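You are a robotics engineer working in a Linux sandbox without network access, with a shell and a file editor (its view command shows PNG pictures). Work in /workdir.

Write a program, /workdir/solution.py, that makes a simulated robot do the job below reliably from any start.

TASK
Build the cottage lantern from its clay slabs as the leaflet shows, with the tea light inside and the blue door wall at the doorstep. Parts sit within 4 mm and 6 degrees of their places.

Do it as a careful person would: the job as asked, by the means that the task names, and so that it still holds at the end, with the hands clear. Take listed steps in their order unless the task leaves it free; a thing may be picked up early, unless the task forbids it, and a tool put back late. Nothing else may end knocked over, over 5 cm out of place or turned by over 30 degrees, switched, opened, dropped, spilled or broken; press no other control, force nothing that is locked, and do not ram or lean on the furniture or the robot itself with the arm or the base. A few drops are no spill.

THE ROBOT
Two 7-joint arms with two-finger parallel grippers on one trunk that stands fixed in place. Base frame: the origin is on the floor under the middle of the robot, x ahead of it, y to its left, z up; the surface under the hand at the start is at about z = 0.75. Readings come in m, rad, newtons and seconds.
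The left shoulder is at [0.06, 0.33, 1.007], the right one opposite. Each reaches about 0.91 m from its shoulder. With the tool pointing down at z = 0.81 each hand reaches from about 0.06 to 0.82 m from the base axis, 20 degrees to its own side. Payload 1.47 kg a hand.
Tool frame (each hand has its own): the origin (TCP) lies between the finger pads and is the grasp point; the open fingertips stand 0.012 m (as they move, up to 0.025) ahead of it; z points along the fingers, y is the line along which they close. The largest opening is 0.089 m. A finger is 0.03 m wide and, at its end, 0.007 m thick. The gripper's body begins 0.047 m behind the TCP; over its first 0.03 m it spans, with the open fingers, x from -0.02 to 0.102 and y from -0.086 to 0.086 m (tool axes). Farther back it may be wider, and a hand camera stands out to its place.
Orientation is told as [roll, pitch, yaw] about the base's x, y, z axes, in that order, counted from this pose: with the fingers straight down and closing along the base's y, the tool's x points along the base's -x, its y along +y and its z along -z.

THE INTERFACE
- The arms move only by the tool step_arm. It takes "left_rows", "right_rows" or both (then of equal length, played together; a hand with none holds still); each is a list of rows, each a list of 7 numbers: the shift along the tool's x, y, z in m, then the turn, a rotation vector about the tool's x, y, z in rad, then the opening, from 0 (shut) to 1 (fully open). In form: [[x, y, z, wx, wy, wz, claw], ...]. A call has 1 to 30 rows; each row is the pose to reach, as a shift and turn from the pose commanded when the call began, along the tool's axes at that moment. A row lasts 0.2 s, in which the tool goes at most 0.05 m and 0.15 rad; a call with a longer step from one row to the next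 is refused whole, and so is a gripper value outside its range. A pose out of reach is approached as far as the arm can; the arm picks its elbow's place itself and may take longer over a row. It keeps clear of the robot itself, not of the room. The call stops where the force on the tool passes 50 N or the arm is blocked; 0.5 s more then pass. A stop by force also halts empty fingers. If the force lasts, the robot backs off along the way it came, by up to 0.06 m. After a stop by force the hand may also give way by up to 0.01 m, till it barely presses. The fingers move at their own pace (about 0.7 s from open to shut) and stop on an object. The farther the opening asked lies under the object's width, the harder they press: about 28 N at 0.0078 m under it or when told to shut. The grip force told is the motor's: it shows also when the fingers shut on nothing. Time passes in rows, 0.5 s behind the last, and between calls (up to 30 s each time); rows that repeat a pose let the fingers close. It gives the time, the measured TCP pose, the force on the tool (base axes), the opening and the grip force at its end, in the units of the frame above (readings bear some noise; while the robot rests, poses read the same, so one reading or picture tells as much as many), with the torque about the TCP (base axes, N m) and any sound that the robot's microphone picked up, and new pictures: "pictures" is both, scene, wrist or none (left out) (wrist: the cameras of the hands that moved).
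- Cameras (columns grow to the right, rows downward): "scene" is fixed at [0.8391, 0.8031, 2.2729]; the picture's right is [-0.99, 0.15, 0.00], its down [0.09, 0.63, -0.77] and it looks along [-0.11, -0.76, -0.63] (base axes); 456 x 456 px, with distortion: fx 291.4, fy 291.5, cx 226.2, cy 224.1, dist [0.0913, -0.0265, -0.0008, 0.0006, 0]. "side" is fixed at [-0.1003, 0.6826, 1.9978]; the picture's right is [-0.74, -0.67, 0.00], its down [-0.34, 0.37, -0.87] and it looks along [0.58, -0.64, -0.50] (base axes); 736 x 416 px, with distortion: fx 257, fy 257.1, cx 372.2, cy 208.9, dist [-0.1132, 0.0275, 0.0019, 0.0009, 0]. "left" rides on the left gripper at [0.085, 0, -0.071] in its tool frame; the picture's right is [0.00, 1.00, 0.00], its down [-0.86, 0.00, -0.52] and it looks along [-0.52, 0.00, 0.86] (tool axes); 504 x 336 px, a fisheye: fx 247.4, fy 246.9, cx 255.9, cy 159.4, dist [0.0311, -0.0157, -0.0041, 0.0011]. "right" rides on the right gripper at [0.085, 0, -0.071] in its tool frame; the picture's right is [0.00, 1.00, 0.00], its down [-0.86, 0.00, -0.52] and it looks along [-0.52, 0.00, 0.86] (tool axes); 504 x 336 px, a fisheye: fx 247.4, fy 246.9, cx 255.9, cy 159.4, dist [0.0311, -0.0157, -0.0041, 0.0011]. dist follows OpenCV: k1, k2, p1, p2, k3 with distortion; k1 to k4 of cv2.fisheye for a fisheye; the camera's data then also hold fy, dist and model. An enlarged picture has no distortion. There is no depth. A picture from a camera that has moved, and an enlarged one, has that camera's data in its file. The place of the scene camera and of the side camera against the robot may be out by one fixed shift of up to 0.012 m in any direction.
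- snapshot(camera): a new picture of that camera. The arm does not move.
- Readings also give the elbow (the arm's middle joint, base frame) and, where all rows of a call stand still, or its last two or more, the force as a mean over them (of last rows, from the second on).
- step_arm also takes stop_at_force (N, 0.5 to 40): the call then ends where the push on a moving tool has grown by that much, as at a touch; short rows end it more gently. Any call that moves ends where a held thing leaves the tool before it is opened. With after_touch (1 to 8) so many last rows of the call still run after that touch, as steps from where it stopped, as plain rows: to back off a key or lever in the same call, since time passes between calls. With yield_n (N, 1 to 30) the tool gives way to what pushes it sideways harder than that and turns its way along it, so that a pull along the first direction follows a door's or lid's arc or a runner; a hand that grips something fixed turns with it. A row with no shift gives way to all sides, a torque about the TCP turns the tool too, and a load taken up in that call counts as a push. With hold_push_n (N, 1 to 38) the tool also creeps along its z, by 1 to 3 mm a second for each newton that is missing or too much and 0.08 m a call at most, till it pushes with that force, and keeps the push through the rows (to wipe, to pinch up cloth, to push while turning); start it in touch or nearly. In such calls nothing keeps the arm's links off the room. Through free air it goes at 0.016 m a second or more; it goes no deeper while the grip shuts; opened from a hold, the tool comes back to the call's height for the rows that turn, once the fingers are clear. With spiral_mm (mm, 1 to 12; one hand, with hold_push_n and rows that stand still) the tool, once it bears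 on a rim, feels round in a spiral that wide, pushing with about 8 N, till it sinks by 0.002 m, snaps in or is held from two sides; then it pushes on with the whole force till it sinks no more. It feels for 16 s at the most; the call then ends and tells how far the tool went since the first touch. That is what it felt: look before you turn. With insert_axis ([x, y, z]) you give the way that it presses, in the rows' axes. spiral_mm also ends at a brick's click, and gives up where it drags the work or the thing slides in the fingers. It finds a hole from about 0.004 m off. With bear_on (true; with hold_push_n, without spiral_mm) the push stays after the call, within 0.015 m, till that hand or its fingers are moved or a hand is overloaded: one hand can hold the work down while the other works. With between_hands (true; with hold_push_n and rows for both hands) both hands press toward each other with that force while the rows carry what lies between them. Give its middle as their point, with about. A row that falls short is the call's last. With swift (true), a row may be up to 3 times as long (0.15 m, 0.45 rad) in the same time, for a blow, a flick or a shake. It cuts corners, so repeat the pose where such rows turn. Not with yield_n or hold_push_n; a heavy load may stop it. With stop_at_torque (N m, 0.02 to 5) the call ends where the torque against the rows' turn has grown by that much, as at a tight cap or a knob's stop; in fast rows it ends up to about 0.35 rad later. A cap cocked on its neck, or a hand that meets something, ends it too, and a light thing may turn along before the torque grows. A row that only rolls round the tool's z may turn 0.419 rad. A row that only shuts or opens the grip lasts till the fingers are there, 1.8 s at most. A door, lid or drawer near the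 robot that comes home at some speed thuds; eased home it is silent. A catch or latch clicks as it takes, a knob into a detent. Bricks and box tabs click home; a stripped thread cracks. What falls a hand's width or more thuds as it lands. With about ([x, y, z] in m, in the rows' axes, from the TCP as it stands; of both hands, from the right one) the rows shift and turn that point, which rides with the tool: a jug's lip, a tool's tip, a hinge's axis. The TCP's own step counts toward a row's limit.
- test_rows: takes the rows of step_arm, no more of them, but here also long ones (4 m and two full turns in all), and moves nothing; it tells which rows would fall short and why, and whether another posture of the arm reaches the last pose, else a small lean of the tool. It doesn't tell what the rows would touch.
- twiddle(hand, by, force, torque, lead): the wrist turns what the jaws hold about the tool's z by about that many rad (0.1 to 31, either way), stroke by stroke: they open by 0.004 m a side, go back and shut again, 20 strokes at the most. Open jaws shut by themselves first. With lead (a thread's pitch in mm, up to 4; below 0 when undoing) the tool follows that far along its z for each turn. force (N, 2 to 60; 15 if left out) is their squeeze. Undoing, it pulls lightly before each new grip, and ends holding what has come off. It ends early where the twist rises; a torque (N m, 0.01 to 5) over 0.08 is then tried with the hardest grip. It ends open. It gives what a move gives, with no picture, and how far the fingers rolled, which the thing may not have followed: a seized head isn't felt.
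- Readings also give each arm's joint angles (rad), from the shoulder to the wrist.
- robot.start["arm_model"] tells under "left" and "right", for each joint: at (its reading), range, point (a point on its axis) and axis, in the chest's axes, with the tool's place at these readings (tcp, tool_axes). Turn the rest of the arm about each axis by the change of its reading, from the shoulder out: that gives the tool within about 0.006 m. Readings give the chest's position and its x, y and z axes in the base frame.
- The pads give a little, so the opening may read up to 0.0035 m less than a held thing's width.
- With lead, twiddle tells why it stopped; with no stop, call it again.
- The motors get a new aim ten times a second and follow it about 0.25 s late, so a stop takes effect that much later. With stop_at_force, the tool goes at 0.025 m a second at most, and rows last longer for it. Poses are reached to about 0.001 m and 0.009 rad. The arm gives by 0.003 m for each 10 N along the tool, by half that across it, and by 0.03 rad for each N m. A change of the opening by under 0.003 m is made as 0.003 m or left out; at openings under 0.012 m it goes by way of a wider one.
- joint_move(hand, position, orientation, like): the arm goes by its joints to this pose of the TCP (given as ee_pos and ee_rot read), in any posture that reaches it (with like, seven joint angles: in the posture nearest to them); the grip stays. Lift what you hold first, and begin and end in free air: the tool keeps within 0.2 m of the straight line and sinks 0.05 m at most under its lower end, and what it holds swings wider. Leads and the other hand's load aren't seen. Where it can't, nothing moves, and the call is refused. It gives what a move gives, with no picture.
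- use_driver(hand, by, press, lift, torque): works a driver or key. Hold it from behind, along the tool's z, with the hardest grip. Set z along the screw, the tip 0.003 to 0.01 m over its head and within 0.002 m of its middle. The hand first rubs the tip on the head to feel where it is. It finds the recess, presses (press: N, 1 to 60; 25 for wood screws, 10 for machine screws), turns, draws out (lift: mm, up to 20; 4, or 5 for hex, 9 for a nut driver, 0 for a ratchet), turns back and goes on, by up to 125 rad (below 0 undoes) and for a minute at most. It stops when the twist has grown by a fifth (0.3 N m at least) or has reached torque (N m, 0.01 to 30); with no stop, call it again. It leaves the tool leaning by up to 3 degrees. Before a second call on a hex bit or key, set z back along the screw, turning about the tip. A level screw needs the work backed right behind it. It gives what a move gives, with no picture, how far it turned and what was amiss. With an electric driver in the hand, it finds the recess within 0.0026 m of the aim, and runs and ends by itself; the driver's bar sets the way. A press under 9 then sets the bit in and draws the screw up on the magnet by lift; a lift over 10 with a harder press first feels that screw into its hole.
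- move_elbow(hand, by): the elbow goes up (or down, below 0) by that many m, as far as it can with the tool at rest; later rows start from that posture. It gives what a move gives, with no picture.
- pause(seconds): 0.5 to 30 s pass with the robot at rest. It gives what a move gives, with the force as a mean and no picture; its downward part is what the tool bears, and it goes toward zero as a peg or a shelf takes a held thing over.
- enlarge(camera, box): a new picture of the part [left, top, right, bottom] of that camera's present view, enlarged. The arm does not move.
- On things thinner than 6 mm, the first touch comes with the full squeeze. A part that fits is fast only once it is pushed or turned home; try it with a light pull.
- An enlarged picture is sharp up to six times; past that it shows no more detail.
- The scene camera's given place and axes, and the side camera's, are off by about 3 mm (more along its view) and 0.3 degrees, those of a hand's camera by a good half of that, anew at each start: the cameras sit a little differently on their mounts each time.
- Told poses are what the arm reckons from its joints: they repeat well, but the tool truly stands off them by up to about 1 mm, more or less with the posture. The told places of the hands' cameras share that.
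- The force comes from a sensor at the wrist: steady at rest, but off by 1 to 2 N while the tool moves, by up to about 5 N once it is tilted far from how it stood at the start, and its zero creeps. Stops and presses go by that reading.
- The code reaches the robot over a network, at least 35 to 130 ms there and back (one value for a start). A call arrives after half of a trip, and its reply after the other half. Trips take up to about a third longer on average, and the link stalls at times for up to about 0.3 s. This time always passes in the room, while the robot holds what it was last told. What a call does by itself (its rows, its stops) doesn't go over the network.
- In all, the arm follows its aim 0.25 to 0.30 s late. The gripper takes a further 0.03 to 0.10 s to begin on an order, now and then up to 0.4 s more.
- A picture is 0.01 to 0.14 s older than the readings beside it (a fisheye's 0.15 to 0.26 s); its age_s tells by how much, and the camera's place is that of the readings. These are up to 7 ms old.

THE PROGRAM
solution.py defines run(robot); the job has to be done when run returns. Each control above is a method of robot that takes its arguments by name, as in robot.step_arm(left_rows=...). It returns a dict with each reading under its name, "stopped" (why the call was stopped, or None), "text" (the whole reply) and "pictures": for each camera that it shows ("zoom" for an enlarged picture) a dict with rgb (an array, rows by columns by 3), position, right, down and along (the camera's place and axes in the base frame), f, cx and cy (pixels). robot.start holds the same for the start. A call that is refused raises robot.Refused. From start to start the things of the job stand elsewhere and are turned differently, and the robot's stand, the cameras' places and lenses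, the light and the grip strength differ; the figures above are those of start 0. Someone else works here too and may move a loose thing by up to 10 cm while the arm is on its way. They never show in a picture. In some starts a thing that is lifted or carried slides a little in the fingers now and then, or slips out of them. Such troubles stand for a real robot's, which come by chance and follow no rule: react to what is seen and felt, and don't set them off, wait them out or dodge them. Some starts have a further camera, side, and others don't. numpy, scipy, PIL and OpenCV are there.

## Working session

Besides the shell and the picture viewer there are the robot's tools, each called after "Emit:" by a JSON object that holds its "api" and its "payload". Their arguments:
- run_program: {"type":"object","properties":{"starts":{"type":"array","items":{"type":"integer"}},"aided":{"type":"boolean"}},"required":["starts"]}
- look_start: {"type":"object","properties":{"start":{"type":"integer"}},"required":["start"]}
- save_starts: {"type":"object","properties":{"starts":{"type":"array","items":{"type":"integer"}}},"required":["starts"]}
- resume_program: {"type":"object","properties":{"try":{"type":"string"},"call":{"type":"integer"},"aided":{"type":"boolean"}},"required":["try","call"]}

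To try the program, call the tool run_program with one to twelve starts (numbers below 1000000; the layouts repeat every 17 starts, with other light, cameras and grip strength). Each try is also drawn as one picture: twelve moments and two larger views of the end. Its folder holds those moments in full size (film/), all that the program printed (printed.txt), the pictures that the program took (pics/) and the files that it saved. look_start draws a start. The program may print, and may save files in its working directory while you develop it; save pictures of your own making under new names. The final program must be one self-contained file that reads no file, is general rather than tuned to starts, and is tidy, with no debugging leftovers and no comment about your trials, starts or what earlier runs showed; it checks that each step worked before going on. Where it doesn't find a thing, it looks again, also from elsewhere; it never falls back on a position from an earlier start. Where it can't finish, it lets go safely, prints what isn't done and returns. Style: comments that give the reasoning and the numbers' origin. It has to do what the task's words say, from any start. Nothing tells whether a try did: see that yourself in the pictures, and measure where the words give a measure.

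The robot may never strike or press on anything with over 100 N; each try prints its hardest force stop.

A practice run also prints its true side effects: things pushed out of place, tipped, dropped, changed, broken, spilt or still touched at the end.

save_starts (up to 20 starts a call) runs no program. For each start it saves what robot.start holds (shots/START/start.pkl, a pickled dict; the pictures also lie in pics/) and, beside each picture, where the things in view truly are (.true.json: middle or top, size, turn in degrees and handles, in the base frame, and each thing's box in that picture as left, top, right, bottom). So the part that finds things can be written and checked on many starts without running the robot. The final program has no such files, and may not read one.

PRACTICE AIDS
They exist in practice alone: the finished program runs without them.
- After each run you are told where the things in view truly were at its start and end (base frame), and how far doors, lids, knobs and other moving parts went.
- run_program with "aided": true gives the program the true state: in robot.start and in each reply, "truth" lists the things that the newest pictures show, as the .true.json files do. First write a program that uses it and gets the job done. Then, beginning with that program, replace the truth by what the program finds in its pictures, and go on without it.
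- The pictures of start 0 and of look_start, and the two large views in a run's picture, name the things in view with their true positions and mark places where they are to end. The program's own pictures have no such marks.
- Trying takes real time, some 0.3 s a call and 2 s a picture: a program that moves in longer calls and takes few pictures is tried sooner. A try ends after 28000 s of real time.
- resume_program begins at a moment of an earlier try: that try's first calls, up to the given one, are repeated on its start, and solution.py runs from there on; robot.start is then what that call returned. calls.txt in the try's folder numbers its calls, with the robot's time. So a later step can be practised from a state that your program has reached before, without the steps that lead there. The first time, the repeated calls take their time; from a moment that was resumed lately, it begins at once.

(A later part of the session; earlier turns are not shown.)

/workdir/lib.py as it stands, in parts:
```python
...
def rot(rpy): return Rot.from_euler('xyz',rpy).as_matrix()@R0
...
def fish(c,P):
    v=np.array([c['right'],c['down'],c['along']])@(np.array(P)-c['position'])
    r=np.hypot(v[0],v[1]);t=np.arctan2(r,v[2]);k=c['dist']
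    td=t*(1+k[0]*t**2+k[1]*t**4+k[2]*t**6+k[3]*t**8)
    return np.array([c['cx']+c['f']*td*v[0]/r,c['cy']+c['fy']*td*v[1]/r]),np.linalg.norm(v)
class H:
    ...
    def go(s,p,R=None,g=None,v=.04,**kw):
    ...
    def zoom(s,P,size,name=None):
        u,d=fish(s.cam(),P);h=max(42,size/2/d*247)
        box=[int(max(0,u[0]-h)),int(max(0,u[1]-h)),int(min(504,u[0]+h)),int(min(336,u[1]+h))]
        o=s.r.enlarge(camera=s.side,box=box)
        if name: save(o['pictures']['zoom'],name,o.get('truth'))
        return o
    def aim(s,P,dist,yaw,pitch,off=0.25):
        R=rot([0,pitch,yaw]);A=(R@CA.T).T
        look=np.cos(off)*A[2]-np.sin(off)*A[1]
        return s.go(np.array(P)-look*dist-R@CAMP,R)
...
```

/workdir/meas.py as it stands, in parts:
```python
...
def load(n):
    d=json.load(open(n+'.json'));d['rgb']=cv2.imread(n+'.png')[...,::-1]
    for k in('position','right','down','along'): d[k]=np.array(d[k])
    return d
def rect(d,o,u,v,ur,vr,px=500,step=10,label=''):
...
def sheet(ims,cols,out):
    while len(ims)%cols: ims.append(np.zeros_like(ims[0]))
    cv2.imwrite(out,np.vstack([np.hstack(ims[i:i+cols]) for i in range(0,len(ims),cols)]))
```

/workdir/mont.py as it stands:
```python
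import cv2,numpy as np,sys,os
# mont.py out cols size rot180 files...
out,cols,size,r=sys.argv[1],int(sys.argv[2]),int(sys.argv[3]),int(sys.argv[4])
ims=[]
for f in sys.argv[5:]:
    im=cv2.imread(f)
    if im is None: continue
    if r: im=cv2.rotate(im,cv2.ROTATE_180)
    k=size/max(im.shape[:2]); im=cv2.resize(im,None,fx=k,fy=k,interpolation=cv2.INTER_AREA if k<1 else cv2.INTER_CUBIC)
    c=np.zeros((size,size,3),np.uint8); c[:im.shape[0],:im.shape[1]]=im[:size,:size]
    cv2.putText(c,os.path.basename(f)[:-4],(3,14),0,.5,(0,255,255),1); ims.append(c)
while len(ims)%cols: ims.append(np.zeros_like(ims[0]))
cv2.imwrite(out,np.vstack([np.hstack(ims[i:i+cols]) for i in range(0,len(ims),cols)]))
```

View /workdir/v/a.png

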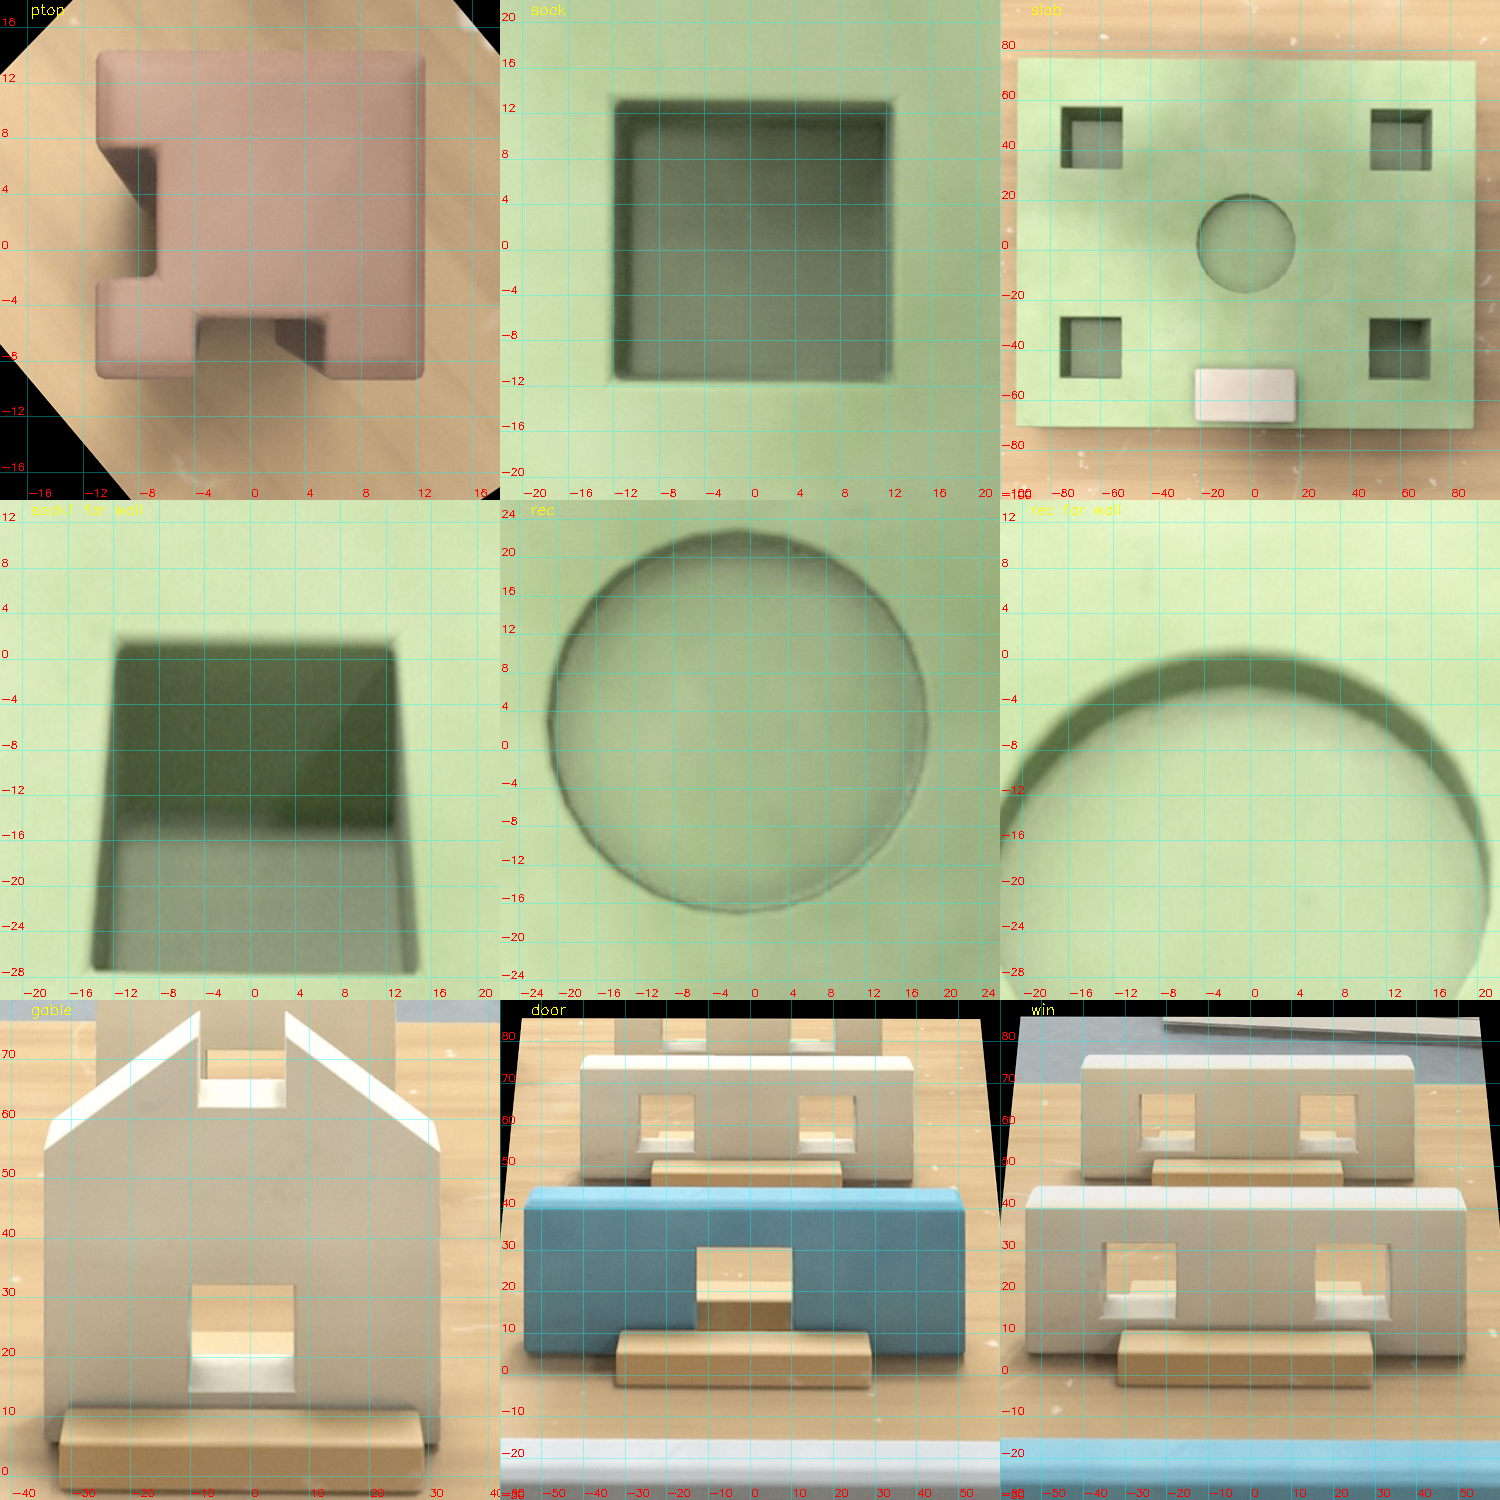

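View /workdir/v/b.png

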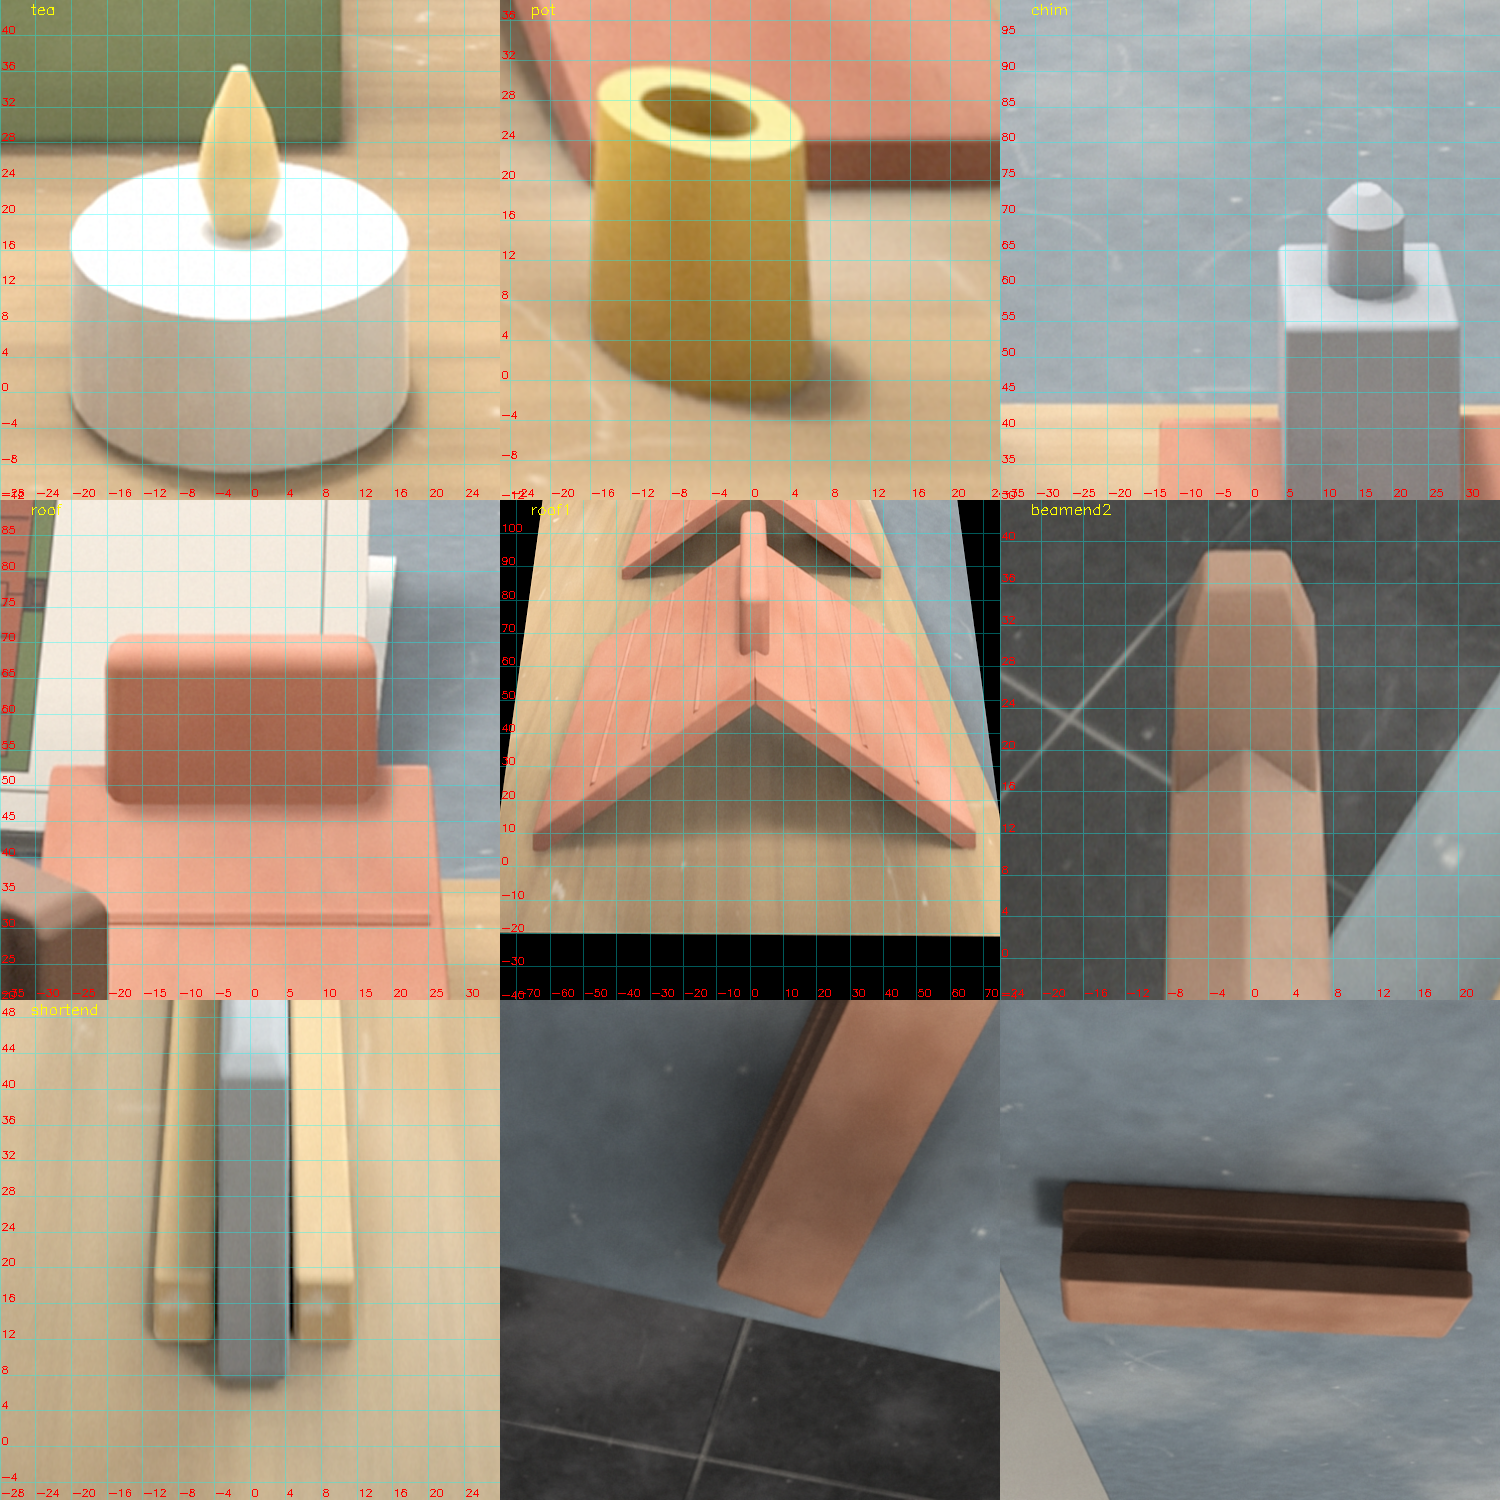

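```bash
cd /workdir
cat > solution.py <<'EOF'
import sys; sys.path.insert(0,'/workdir')
from lib import *
def run(robot):
    r=H(robot,'right');l=H(robot,'left')
    def shot(h,n,P,sz,dist,yaw,pitch,off=.45):
        h.go([h.p[0],h.p[1],max(h.p[2],.95)])
        h.aim(P,dist,yaw,pitch,off=off);h.go(h.p)
        h.zoom(P,sz,n)
    l.go([.35,.45,1.05])
    T=robot.start['truth']
    for i,t in enumerate(T):
        if t['tilt']==90 and 'post' in t['name'] and t['centre'][0]<.6:
            c=np.array(t['centre']);a=np.radians(t['yaw']+90);u=np.array([np.cos(a),np.sin(a),0])
            for s in(-1,1):
                shot(r,f'post{i}_{s}',c+s*u*.04,.045,.19,0,0,.5)
                shot(r,f'postx{i}_{s}',c+s*u*.04,.045,.21,0,-.5,.4)
        if t['tilt']==90 and 'beam' in t['name']:
            c=np.array(t['centre'])
            shot(r,'beam',c,.2,.22,0,.2,.3)
            for s in(-1,1): shot(r,f'beam{s}',c+[0,s*.08,0],.05,.19,0,0,.5)
    if sum(t['tilt']==90 for t in T)==3:
        c=robot.start['pictures']['right'];from scipy.optimize import least_squares
        P=least_squares(lambda p:fish(c,[*p,.761])[0]-[361,58],[.4,-.1]).x;P=np.r_[P,.761];print(P)
        shot(r,'pot',P,.045,.19,0,0,.5);shot(r,'pot1',P,.045,.2,0,-.5,.3);shot(r,'pot2',P,.045,.2,-3.1,-.3,.1)
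EOF
```

```text
(no output)
```

Emit:
{"api": "run_program", "payload": {"starts": [11,2], "aided": true}}

```text
start 11: the program ran to its end; ended at 52 s after 45 calls; force stops 0; side effects: none; picture: runs/006_start11/film.png
truly, at the start (base frame, m): green floor slab middle [0.578, -0.053, 0.773], turned -90.0 degrees; battery tea light middle [0.42, -0.309, 0.778], turned -162.0 degrees; brown corner post middle [0.541, -0.51, 0.762], turned -180.0 degrees; brown corner post middle [0.493, -0.399, 0.806], turned -12.0 degrees; brown corner post middle [0.472, -0.52, 0.762], turned -178.0 degrees; brown corner post middle [0.665, -0.533, 0.762], turned -176.0 degrees; door wall middle [0.492, 0.142, 0.779], turned -90.0 degrees; long grey wall middle [0.422, 0.141, 0.779], turned -90.0 degrees; short grey wall middle [0.421, 0.271, 0.779], turned -90.0 degrees; short grey wall middle [0.491, 0.272, 0.779], turned -90.0 degrees; window wall middle [0.562, 0.142, 0.779], turned -90.0 degrees; window wall middle [0.632, 0.142, 0.779], turned -90.0 degrees; gable wall middle [0.561, 0.272, 0.795], turned -90.0 degrees; gable wall middle [0.631, 0.272, 0.795], turned -90.0 degrees; ridge beam middle [0.436, -0.08, 0.778], turned -96.0 degrees; crested roof piece middle [0.614, -0.213, 0.795], turned -90.0 degrees
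truly, at the end (base frame, m): green floor slab middle [0.578, -0.053, 0.773], turned -90.0 degrees; battery tea light middle [0.42, -0.309, 0.778], turned -162.0 degrees; brown corner post middle [0.541, -0.51, 0.762], turned -180.0 degrees; brown corner post middle [0.493, -0.399, 0.806], turned -12.0 degrees; brown corner post middle [0.472, -0.52, 0.762], turned -178.0 degrees; brown corner post middle [0.665, -0.533, 0.762], turned -176.0 degrees; door wall middle [0.492, 0.142, 0.779], turned -90.0 degrees; long grey wall middle [0.422, 0.141, 0.779], turned -90.0 degrees; short grey wall middle [0.421, 0.271, 0.779], turned -90.0 degrees; short grey wall middle [0.491, 0.272, 0.779], turned -90.0 degrees; window wall middle [0.562, 0.142, 0.779], turned -90.0 degrees; window wall middle [0.632, 0.142, 0.779], turned -90.0 degrees; gable wall middle [0.561, 0.272, 0.795], turned -90.0 degrees; gable wall middle [0.631, 0.272, 0.795], turned -90.0 degrees; ridge beam middle [0.436, -0.08, 0.778], turned -96.0 degrees; crested roof piece middle [0.614, -0.213, 0.795], turned -90.0 degrees
6176, -0.4709, 0.8809] [-0.4 -0.9  0.1] [-0.4, -0.1, -0.3] 0.0887
7.3 None [0.6175, -0.4705, 0.8809] [-0.5 -0.5  0.1] [-0.2, 0.0, -0.2] 0.0887
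8.6 None [0.6179, -0.4705, 0.9503] [-0.1 -0.5  0.3] [0.2, -0.2, 0.0] 0.0887
10.2 None [0.5237, -0.4698, 0.9085] [-0.2  0.2 -0.1] [-0.3, 0.2, -0.6] 0.0887
11.2 None [0.5239, -0.4709, 0.9085] [ 0.  -0.9 -0.1] [-0.4, 0.1, -0.7] 0.0887
12.5 None [0.5235, -0.4706, 0.95] [-0.4 -0.6  0. ] [-0.4, 0.1, -0.9] 0.0887
14.1 None [0.6183, -0.5508, 0.8805] [ 0.3 -0.8 -0.3] [-0.3, -0.5, 0.0] 0.0887
15.0 None [0.6179, -0.55, 0.8808] [-0.1  0.  -0. ] [-0.2, -0.2, 0.0] 0.0887
16.3 None [0.618, -0.5511, 0.9508] [-0.  -1.1  0.8] [-0.1, -0.2, 0.1] 0.0887
17.9 None [0.5231, -0.5508, 0.9088] [-0.8 -0.8  0.2] [-0.4, 0.1, -0.8] 0.0887
18.9 None [0.5234, -0.5508, 0.9087] [-0.5 -0.8  0.1] [-0.4, 0.2, -0.8] 0.0887
20.2 None [0.5237, -0.5499, 0.9509] [-0.2  0.1  0.9] [-0.4, 0.4, -0.5] 0.0887
21.8 None [0.5477, -0.4803, 0.8808] [ 0.1 -0.3 -0. ] [-0.3, -0.1, -0.3] 0.0887
22.8 None [0.5474, -0.4805, 0.8807] [-0.2 -0.5 -0.1] [-0.1, -0.1, -0.1] 0.0887
24.0 None [0.5477, -0.4798, 0.95] [0.1 0.2 0. ] [0.0, -0.1, -0.1] 0.0887
25.6 None [0.4529, -0.4797, 0.9087] [-0.6  0.3  0.1] [-0.2, 0.2, -0.8] 0.0887
26.6 None [0.4532, -0.4802, 0.9085] [-0.3 -0.2 -0.1] [-0.3, 0.0, -0.8] 0.0887
27.9 None [0.4531, -0.4802, 0.9502] [-0.4 -0.2  0.2] [-0.4, 0.1, -0.9] 0.0887
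29.5 None [0.5505, -0.5601, 0.8812] [ 0.1 -0.1  0.4] [-0.1, -0.2, 0.0] 0.0887
30.4 None [0.5504, -0.5606, 0.881] [-0.  -0.6  0.2] [0.0, 0.0, -0.1] 0.0887
31.7 None [0.5507, -0.5603, 0.9498] [ 0.3 -0.3 -0.2] [0.0, -0.2, 0.0] 0.0887
33.3 None [0.4564, -0.5599, 0.9084] [ 0.1  0.1 -0.2] [-0.3, 0.1, -0.8] 0.0887
34.3 None [0.4564, -0.5599, 0.9084] [ 0.1  0.1 -0.2] [-0.2, 0.1, -0.6] 0.0887
[ 0.34928456 -0.08709208  0.761     ]
35.7 None [0.4563, -0.5605, 0.9499] [ 0.  -0.5 -0.1] [-0.2, 0.3, -0.9] 0.0887
39.0 None [0.4264, -0.088, 0.8794] [ 0.1 -0.9 -0.4] [0.0, -0.3, -0.2] 0.0887
40.0 None [0.4262, -0.0875, 0.8796] [-0.1 -0.4 -0.2] [0.0, -0.1, -0.1] 0.0887
41.2 None [0.4262, -0.088, 0.9493] [-0.1 -0.9 -0.7] [0.1, 0.0, 0.0] 0.0887
42.8 None [0.3227, -0.0879, 0.8865] [-0.1 -0.8 -0.4] [-0.1, 0.4, -0.7] 0.0887
43.8 None [0.323, -0.0878, 0.8866] [ 0.2 -0.7 -0.3] [-0.1, 0.4, -0.6] 0.0887
45.1 None [0.3226, -0.088, 0.9498] [-0.2 -0.9 -0.2] [-0.2, 0.2, -0.9] 0.0887
50.7 None [0.3825, -0.0859, 0.8655] [ 0.3 -0.2 -0.2] [0.2, -0.1, 0.4] 0.0887
51.7 None [0.3824, -0.0859, 0.8656] [ 0.2 -0.2 -0.1] [0.3, -0.2, 0.5] 0.0887

start 2: the program ran to its end; ended at 32 s after 29 calls; force stops 0; side effects: none; picture: runs/006_start2/film.png
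truly, at the start (base frame, m): green floor slab middle [0.633, -0.025, 0.773], turned 176.0 degrees; battery tea light middle [0.482, -0.168, 0.778], turned -16.0 degrees; brown corner post middle [0.433, 0.02, 0.806], turned 5.0 degrees; brown corner post middle [0.478, -0.528, 0.762], turned -151.0 degrees; brown corner post middle [0.601, -0.5, 0.796], turned 14.0 degrees; brown corner post middle [0.415, -0.31, 0.796], turned -172.0 degrees; door wall middle [0.55, 0.125, 0.779], turned -90.0 degrees; long grey wall middle [0.48, 0.125, 0.779], turned -90.0 degrees; short grey wall middle [0.48, 0.255, 0.779], turned -90.0 degrees; short grey wall middle [0.55, 0.255, 0.779], turned -90.0 degrees; window wall middle [0.62, 0.125, 0.779], turned -90.0 degrees; window wall middle [0.69, 0.125, 0.779], turned -90.0 degrees; gable wall middle [0.62, 0.255, 0.795], turned -90.0 degrees; gable wall middle [0.69, 0.255, 0.795], turned -90.0 degrees; ridge beam middle [0.396, -0.163, 0.757], turned -95.0 degrees; crested roof piece middle [0.67, -0.23, 0.795], turned -90.0 degrees
truly, at the end (base frame, m): green floor slab middle [0.633, -0.025, 0.773], turned 176.0 degrees; battery tea light middle [0.482, -0.168, 0.778], turned -16.0 degrees; brown corner post middle [0.433, 0.02, 0.806], turned 5.0 degrees; brown corner post middle [0.478, -0.528, 0.762], turned -151.0 degrees; brown corner post middle [0.601, -0.5, 0.796], turned 14.0 degrees; brown corner post middle [0.415, -0.31, 0.796], turned -172.0 degrees; door wall middle [0.55, 0.125, 0.779], turned -90.0 degrees; long grey wall middle [0.48, 0.125, 0.779], turned -90.0 degrees; short grey wall middle [0.48, 0.255, 0.779], turned -90.0 degrees; short grey wall middle [0.55, 0.255, 0.779], turned -90.0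 degrees; window wall middle [0.62, 0.125, 0.779], turned -90.0 degrees; window wall middle [0.69, 0.125, 0.779], turned -90.0 degrees; gable wall middle [0.62, 0.255, 0.795], turned -90.0 degrees; gable wall middle [0.69, 0.255, 0.795], turned -90.0 degrees; ridge beam middle [0.396, -0.163, 0.757], turned -95.0 degrees; crested roof piece middle [0.67, -0.23, 0.795], turned -90.0 degrees
2.6 None [0.3497, 0.4503, 1.0492] [-0.3  0.3 -0.8] [0.1, -0.4, 0.1] 0.0888
3.6 None [0.3971, -0.238, 1.092] [0. 0. 0.] [0.0, 0.0, -0.1] 0.0888
6.2 None [0.5354, -0.4933, 0.8806] [-0.2 -0.3 -0.2] [0.1, 0.1, -0.2] 0.0888
7.2 None [0.5355, -0.4929, 0.8809] [-0.1  0.1  0.1] [0.0, 0.2, -0.1] 0.0888
8.5 None [0.5355, -0.4929, 0.9498] [-0.1  0.1 -0.2] [-0.1, 0.0, -0.1] 0.0888
10.1 None [0.4417, -0.4928, 0.9087] [0.2 0.2 0.1] [0.1, 0.0, -0.2] 0.0888
11.1 None [0.4417, -0.4927, 0.9087] [0.2 0.3 0.1] [0.0, -0.1, -0.1] 0.0888
12.4 None [0.441, -0.4931, 0.9502] [-0.5 -0.1  0.2] [0.0, -0.2, -0.2] 0.0888
14.2 None [0.5747, -0.5628, 0.8806] [ 0.3  0.2 -0.2] [-0.2, -0.3, 0.0] 0.0888
15.2 None [0.5745, -0.5629, 0.8807] [ 0.1  0.1 -0.1] [-0.1, -0.2, -0.1] 0.0888
16.4 None [0.5743, -0.563, 0.9503] [-0.1 -0.   0.3] [-0.2, 0.0, -0.2] 0.0888
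18.0 None [0.4797, -0.5626, 0.9086] [-0.6  0.4 -0. ] [0.0, -0.2, -0.1] 0.0888
19.0 None [0.4797, -0.5627, 0.9086] [-0.6  0.3 -0. ] [0.2, -0.1, -0.1] 0.0888
20.3 None [0.4801, -0.5629, 0.9502] [-0.2  0.1  0.2] [0.0, -0.1, -0.1] 0.0888
23.3 None [0.4554, -0.1629, 0.8897] [-0.6  0.1 -0.6] [0.0, -0.3, 0.0] 0.0888
24.3 None [0.4554, -0.163, 0.8897] [-0.6  0.  -0.6] [0.1, -0.1, -0.1] 0.0888
25.6 None [0.4555, -0.163, 0.9498] [-0.5  0.  -0.2] [0.0, 0.1, -0.1] 0.0888
27.0 None [0.473, -0.2431, 0.8759] [-0.  -0.1  0.1] [0.1, 0.2, -0.1] 0.0888
28.0 None [0.4731, -0.2432, 0.8759] [ 0.1 -0.2  0.1] [0.2, 0.1, -0.2] 0.0888
29.2 None [0.4727, -0.2435, 0.9499] [-0.3 -0.5 -0.1] [0.0, 0.1, -0.2] 0.0888
31.1 None [0.4729, -0.0824, 0.8757] [-0.1  0.6 -0.1] [0.2, -0.2, -0.1] 0.0888
32.0 None [0.4729, -0.0827, 0.8756] [-0.1  0.3 -0.2] [0.1, -0.1, 0.0] 0.0888
```

```bash
cd /workdir; python3 -c "
from meas import *
X,Y,Z=np.eye(3)
def U(a): a=np.radians(a);return np.array([np.cos(a),np.sin(a),0])
L=lambda n:load('runs/006_start11/'+n)
G=lambda d:cv2.resize((255*(d['rgb'][...,::-1]/255.)**.65).astype('u1'),(400,400),interpolation=cv2.INTER_AREA)
ims=[G(L(n)) for n in ['post2_-1','post2_1','postx2_-1','postx2_1']]
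ims+=[rect(L('pot'),[.349,-.087,.761],Y,X,(-20,20),(-20,20),px=400,step=4,label='pot'),G(L('pot1'))]
L=lambda n:load('runs/006_start2/'+n)
ims+=[rect(L('beam-1'),[.396,-.163,.764],U(-95),U(-5),(60,100),(-20,20),px=400,step=4,label='beam-1'),rect(L('beam1'),[.396,-.163,.764],U(-95),U(-5),(-100,-60),(-20,20),px=400,step=4,label='beam1')]
sheet(ims,4,'v/a.png')
"
```

```text
(no output)
```

View /workdir/v/a.png

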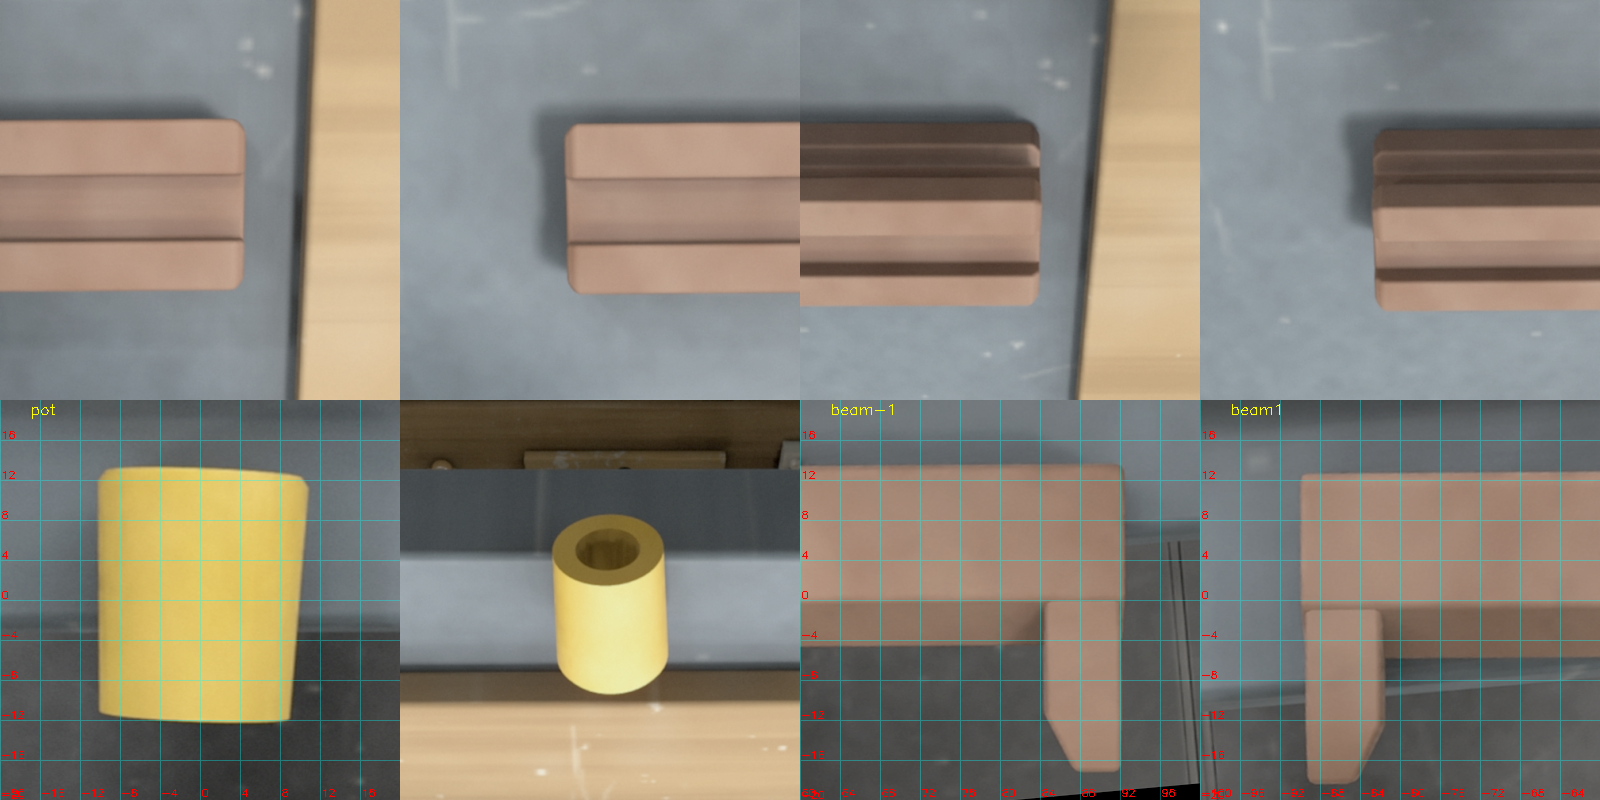

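```bash
cd /workdir; python3 -c "
from meas import *
ims=[]
for r,n in [('006_start11','post2'),('006_start11','post4'),('006_start2','post3')]:
  row=[]
  for s in (-1,1):
    im=cv2.imread(f'runs/{r}/{n}_{s}.png')
    im=(255*(im/255.)**.7).astype('u1')
    if s==1: im=im[:,::-1]
    m=(im[...,2].astype(int)-im[...,0]>25)&(im[...,2].astype(int)-im[...,1]>im[...,1].astype(int)-im[...,0])
    m=cv2.morphologyEx(m.astype('u1'),cv2.MORPH_OPEN,np.ones((7,7)))
    ys,xs=np.nonzero(m);(c,(w,h),a)=cv2.minAreaRect(np.c_[xs,ys].astype('f'));a=(a+45)%90-45
    M=cv2.getRotationMatrix2D(c,a,1);im=cv2.warpAffine(im,M,(600,600));m=cv2.warpAffine(m,M,(600,600))
    ys,xs=np.nonzero(m);x=xs.max();y=int(np.median(ys))
    ims.append(cv2.resize(im[y-125:y+125,x-65:x+15],None,fx=3,fy=3,interpolation=cv2.INTER_CUBIC))
sheet(ims,6,'v/a.png')
"
```

```text
Traceback (most recent call last):
  File "<string>", line 15, in <module>
    ims.append(cv2.resize(im[y-125:y+125,x-65:x+15],None,fx=3,fy=3,interpolation=cv2.INTER_CUBIC))
               ~~~~~~~~~~^^^^^^^^^^^^^^^^^^^^^^^^^^^^^^^^^^^^^^^^^^^^^^^^^^^^^^^^^^^^^^^^^^^^^^^^
cv2.error: OpenCV(4.12.0) /io/opencv/modules/imgproc/src/resize.cpp:4208: error: (-215:Assertion failed) !ssize.empty() in function 'resize'
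```

View /workdir/v/a.png

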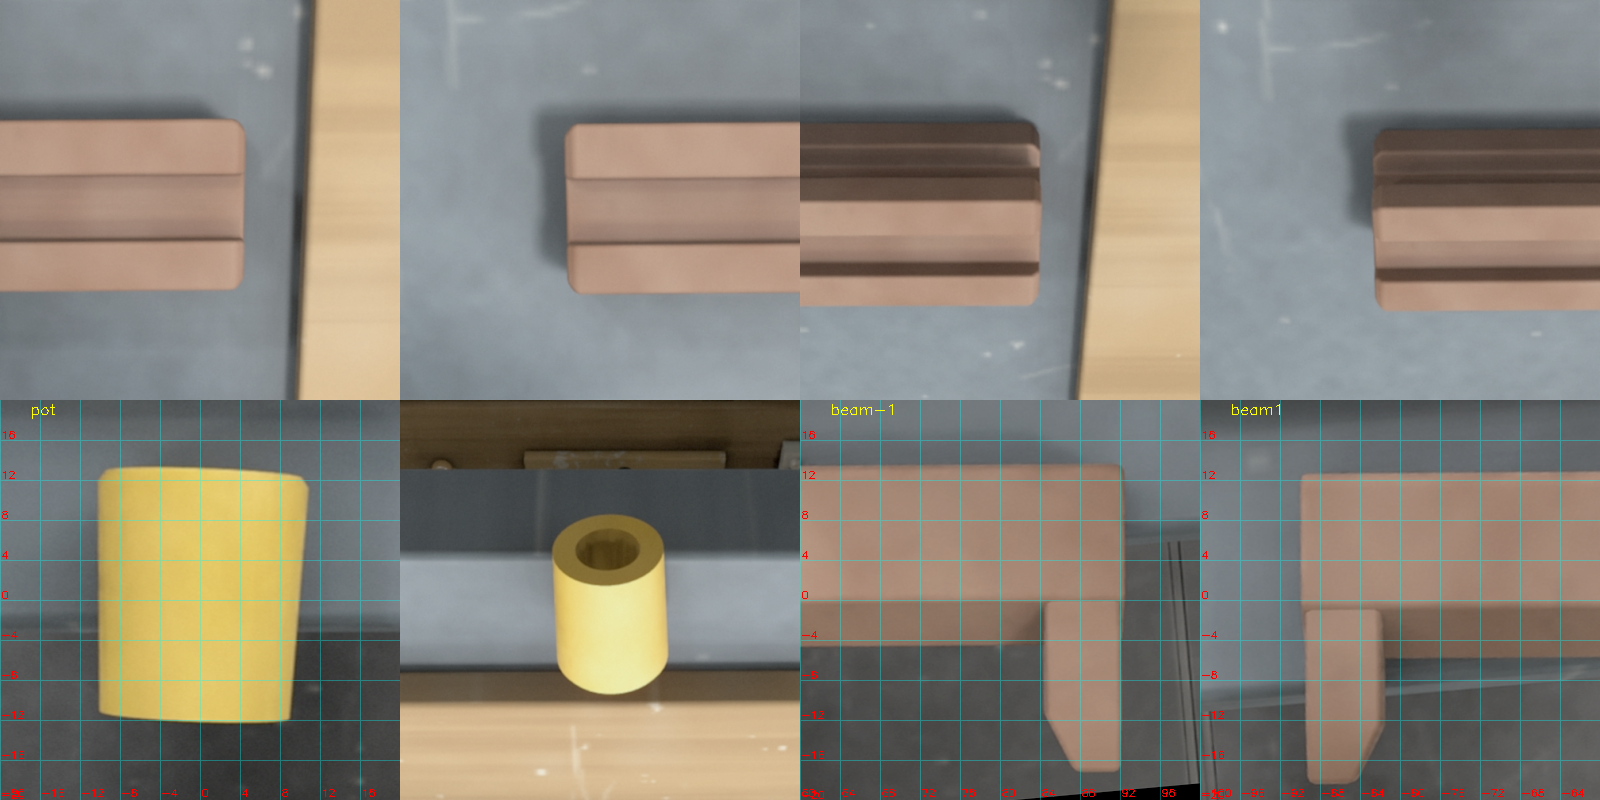

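```bash
cd /workdir; python3 -c "
from meas import *
ims=[]
for r,n in [('006_start11','post2'),('006_start11','post4'),('006_start2','post3')]:
  for s in (-1,1):
    im=cv2.imread(f'runs/{r}/{n}_{s}.png')
    if s==1: im=np.ascontiguousarray(im[:,::-1])
    f=im.astype(float)+1
    m=(f[...,2]/f[...,1]>1.25)&(f[...,1]/f[...,0]<1.4)
    m=cv2.morphologyEx(m.astype('u1'),cv2.MORPH_OPEN,np.ones((9,9)))
    k,lab,st,_=cv2.connectedComponentsWithStats(m);m=(lab==1+st[1:,4].argmax()).astype('u1')
    im=(255*(im/255.)**.7).astype('u1')
    ys,xs=np.nonzero(m);(c,(w,h),a)=cv2.minAreaRect(np.c_[xs,ys].astype('f'));a=(a+45)%90-45
    M=cv2.getRotationMatrix2D(c,a,1);im=cv2.warpAffine(im,M,(600,600));m=cv2.warpAffine(m,M,(600,600))
    ys,xs=np.nonzero(m);x=xs.max();y=int(np.median(ys[xs>x-20]))
    ims.append(cv2.resize(cv2.getRectSubPix(im,(80,250),(float(x-25),float(y))),None,fx=3,fy=3,interpolation=cv2.INTER_CUBIC))
sheet(ims,6,'v/a.png')
"
```

```text
(no output)
```

View /workdir/v/a.png

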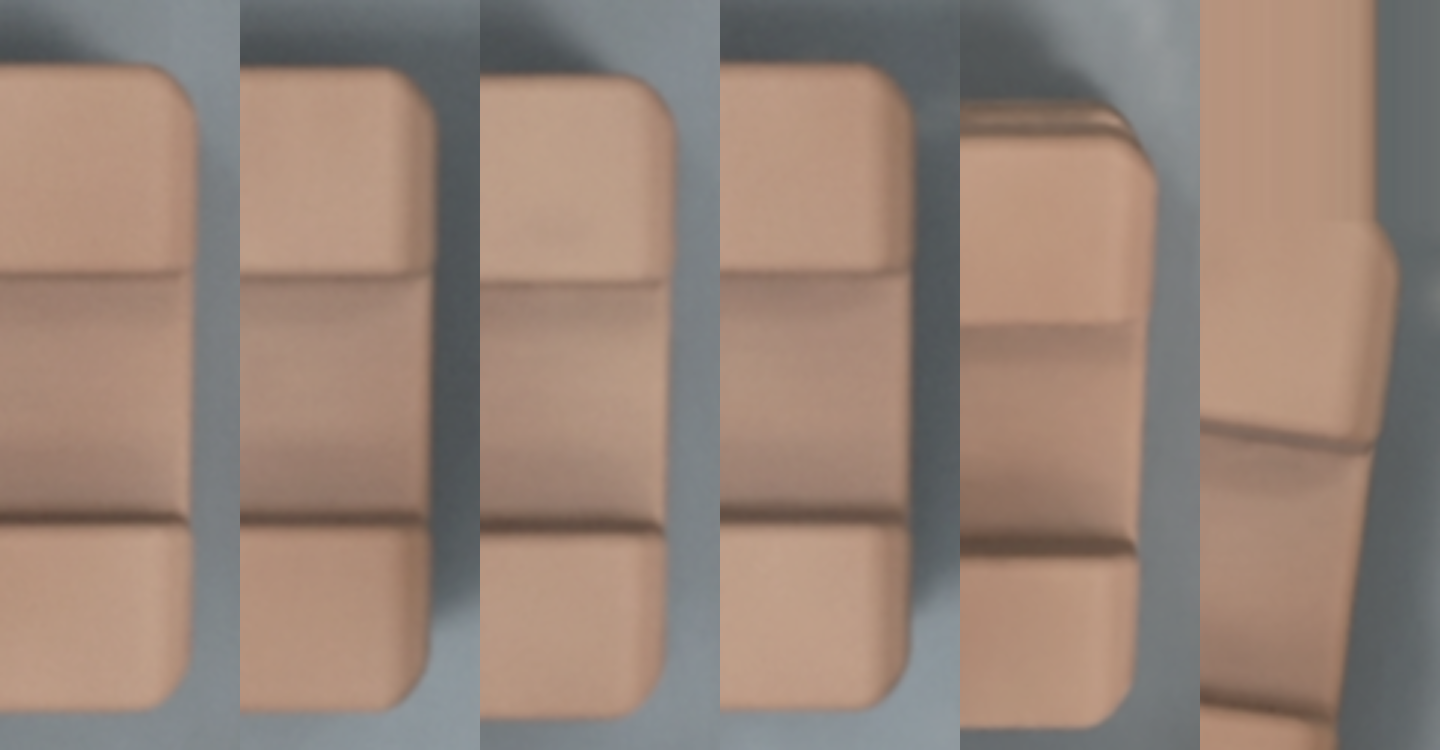

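```bash
cd /workdir; df -h . | tail -1
cat > solution.py <<'EOF'
import sys; sys.path.insert(0,'/workdir')
from lib import *
import builtins
def run(robot):
    r=H(robot,'right');l=H(robot,'left')
    out=[]
    l.go([.35,.45,1.05])
    for P in ([.62,-.1,.93],[.45,-.2,.93]):
        r.go(P,rot([0,0,-.5]));P=np.array(P)
        def rec(tag,o): out.append((tag,np.round((np.array(o['right_ee_pos'])-r.p)*1e3,1).tolist(),o['right_ee_rot'],o['right_joint angles']))
        for k in range(4): rec('still',r.go(P))
        for k in range(2): rec('pause',robot.pause(seconds=1))
        for k in range(1,9): rec('y+.2',r.go(P+[0,k*.0002,0]))
        for k in range(1,9): rec('z-2',r.go(P+[0,0,-k*.002],v=.001))
    for o in out: print(*o)
EOF
```

```text
/dev/vda        252G  1.6G   80G   2% /
```

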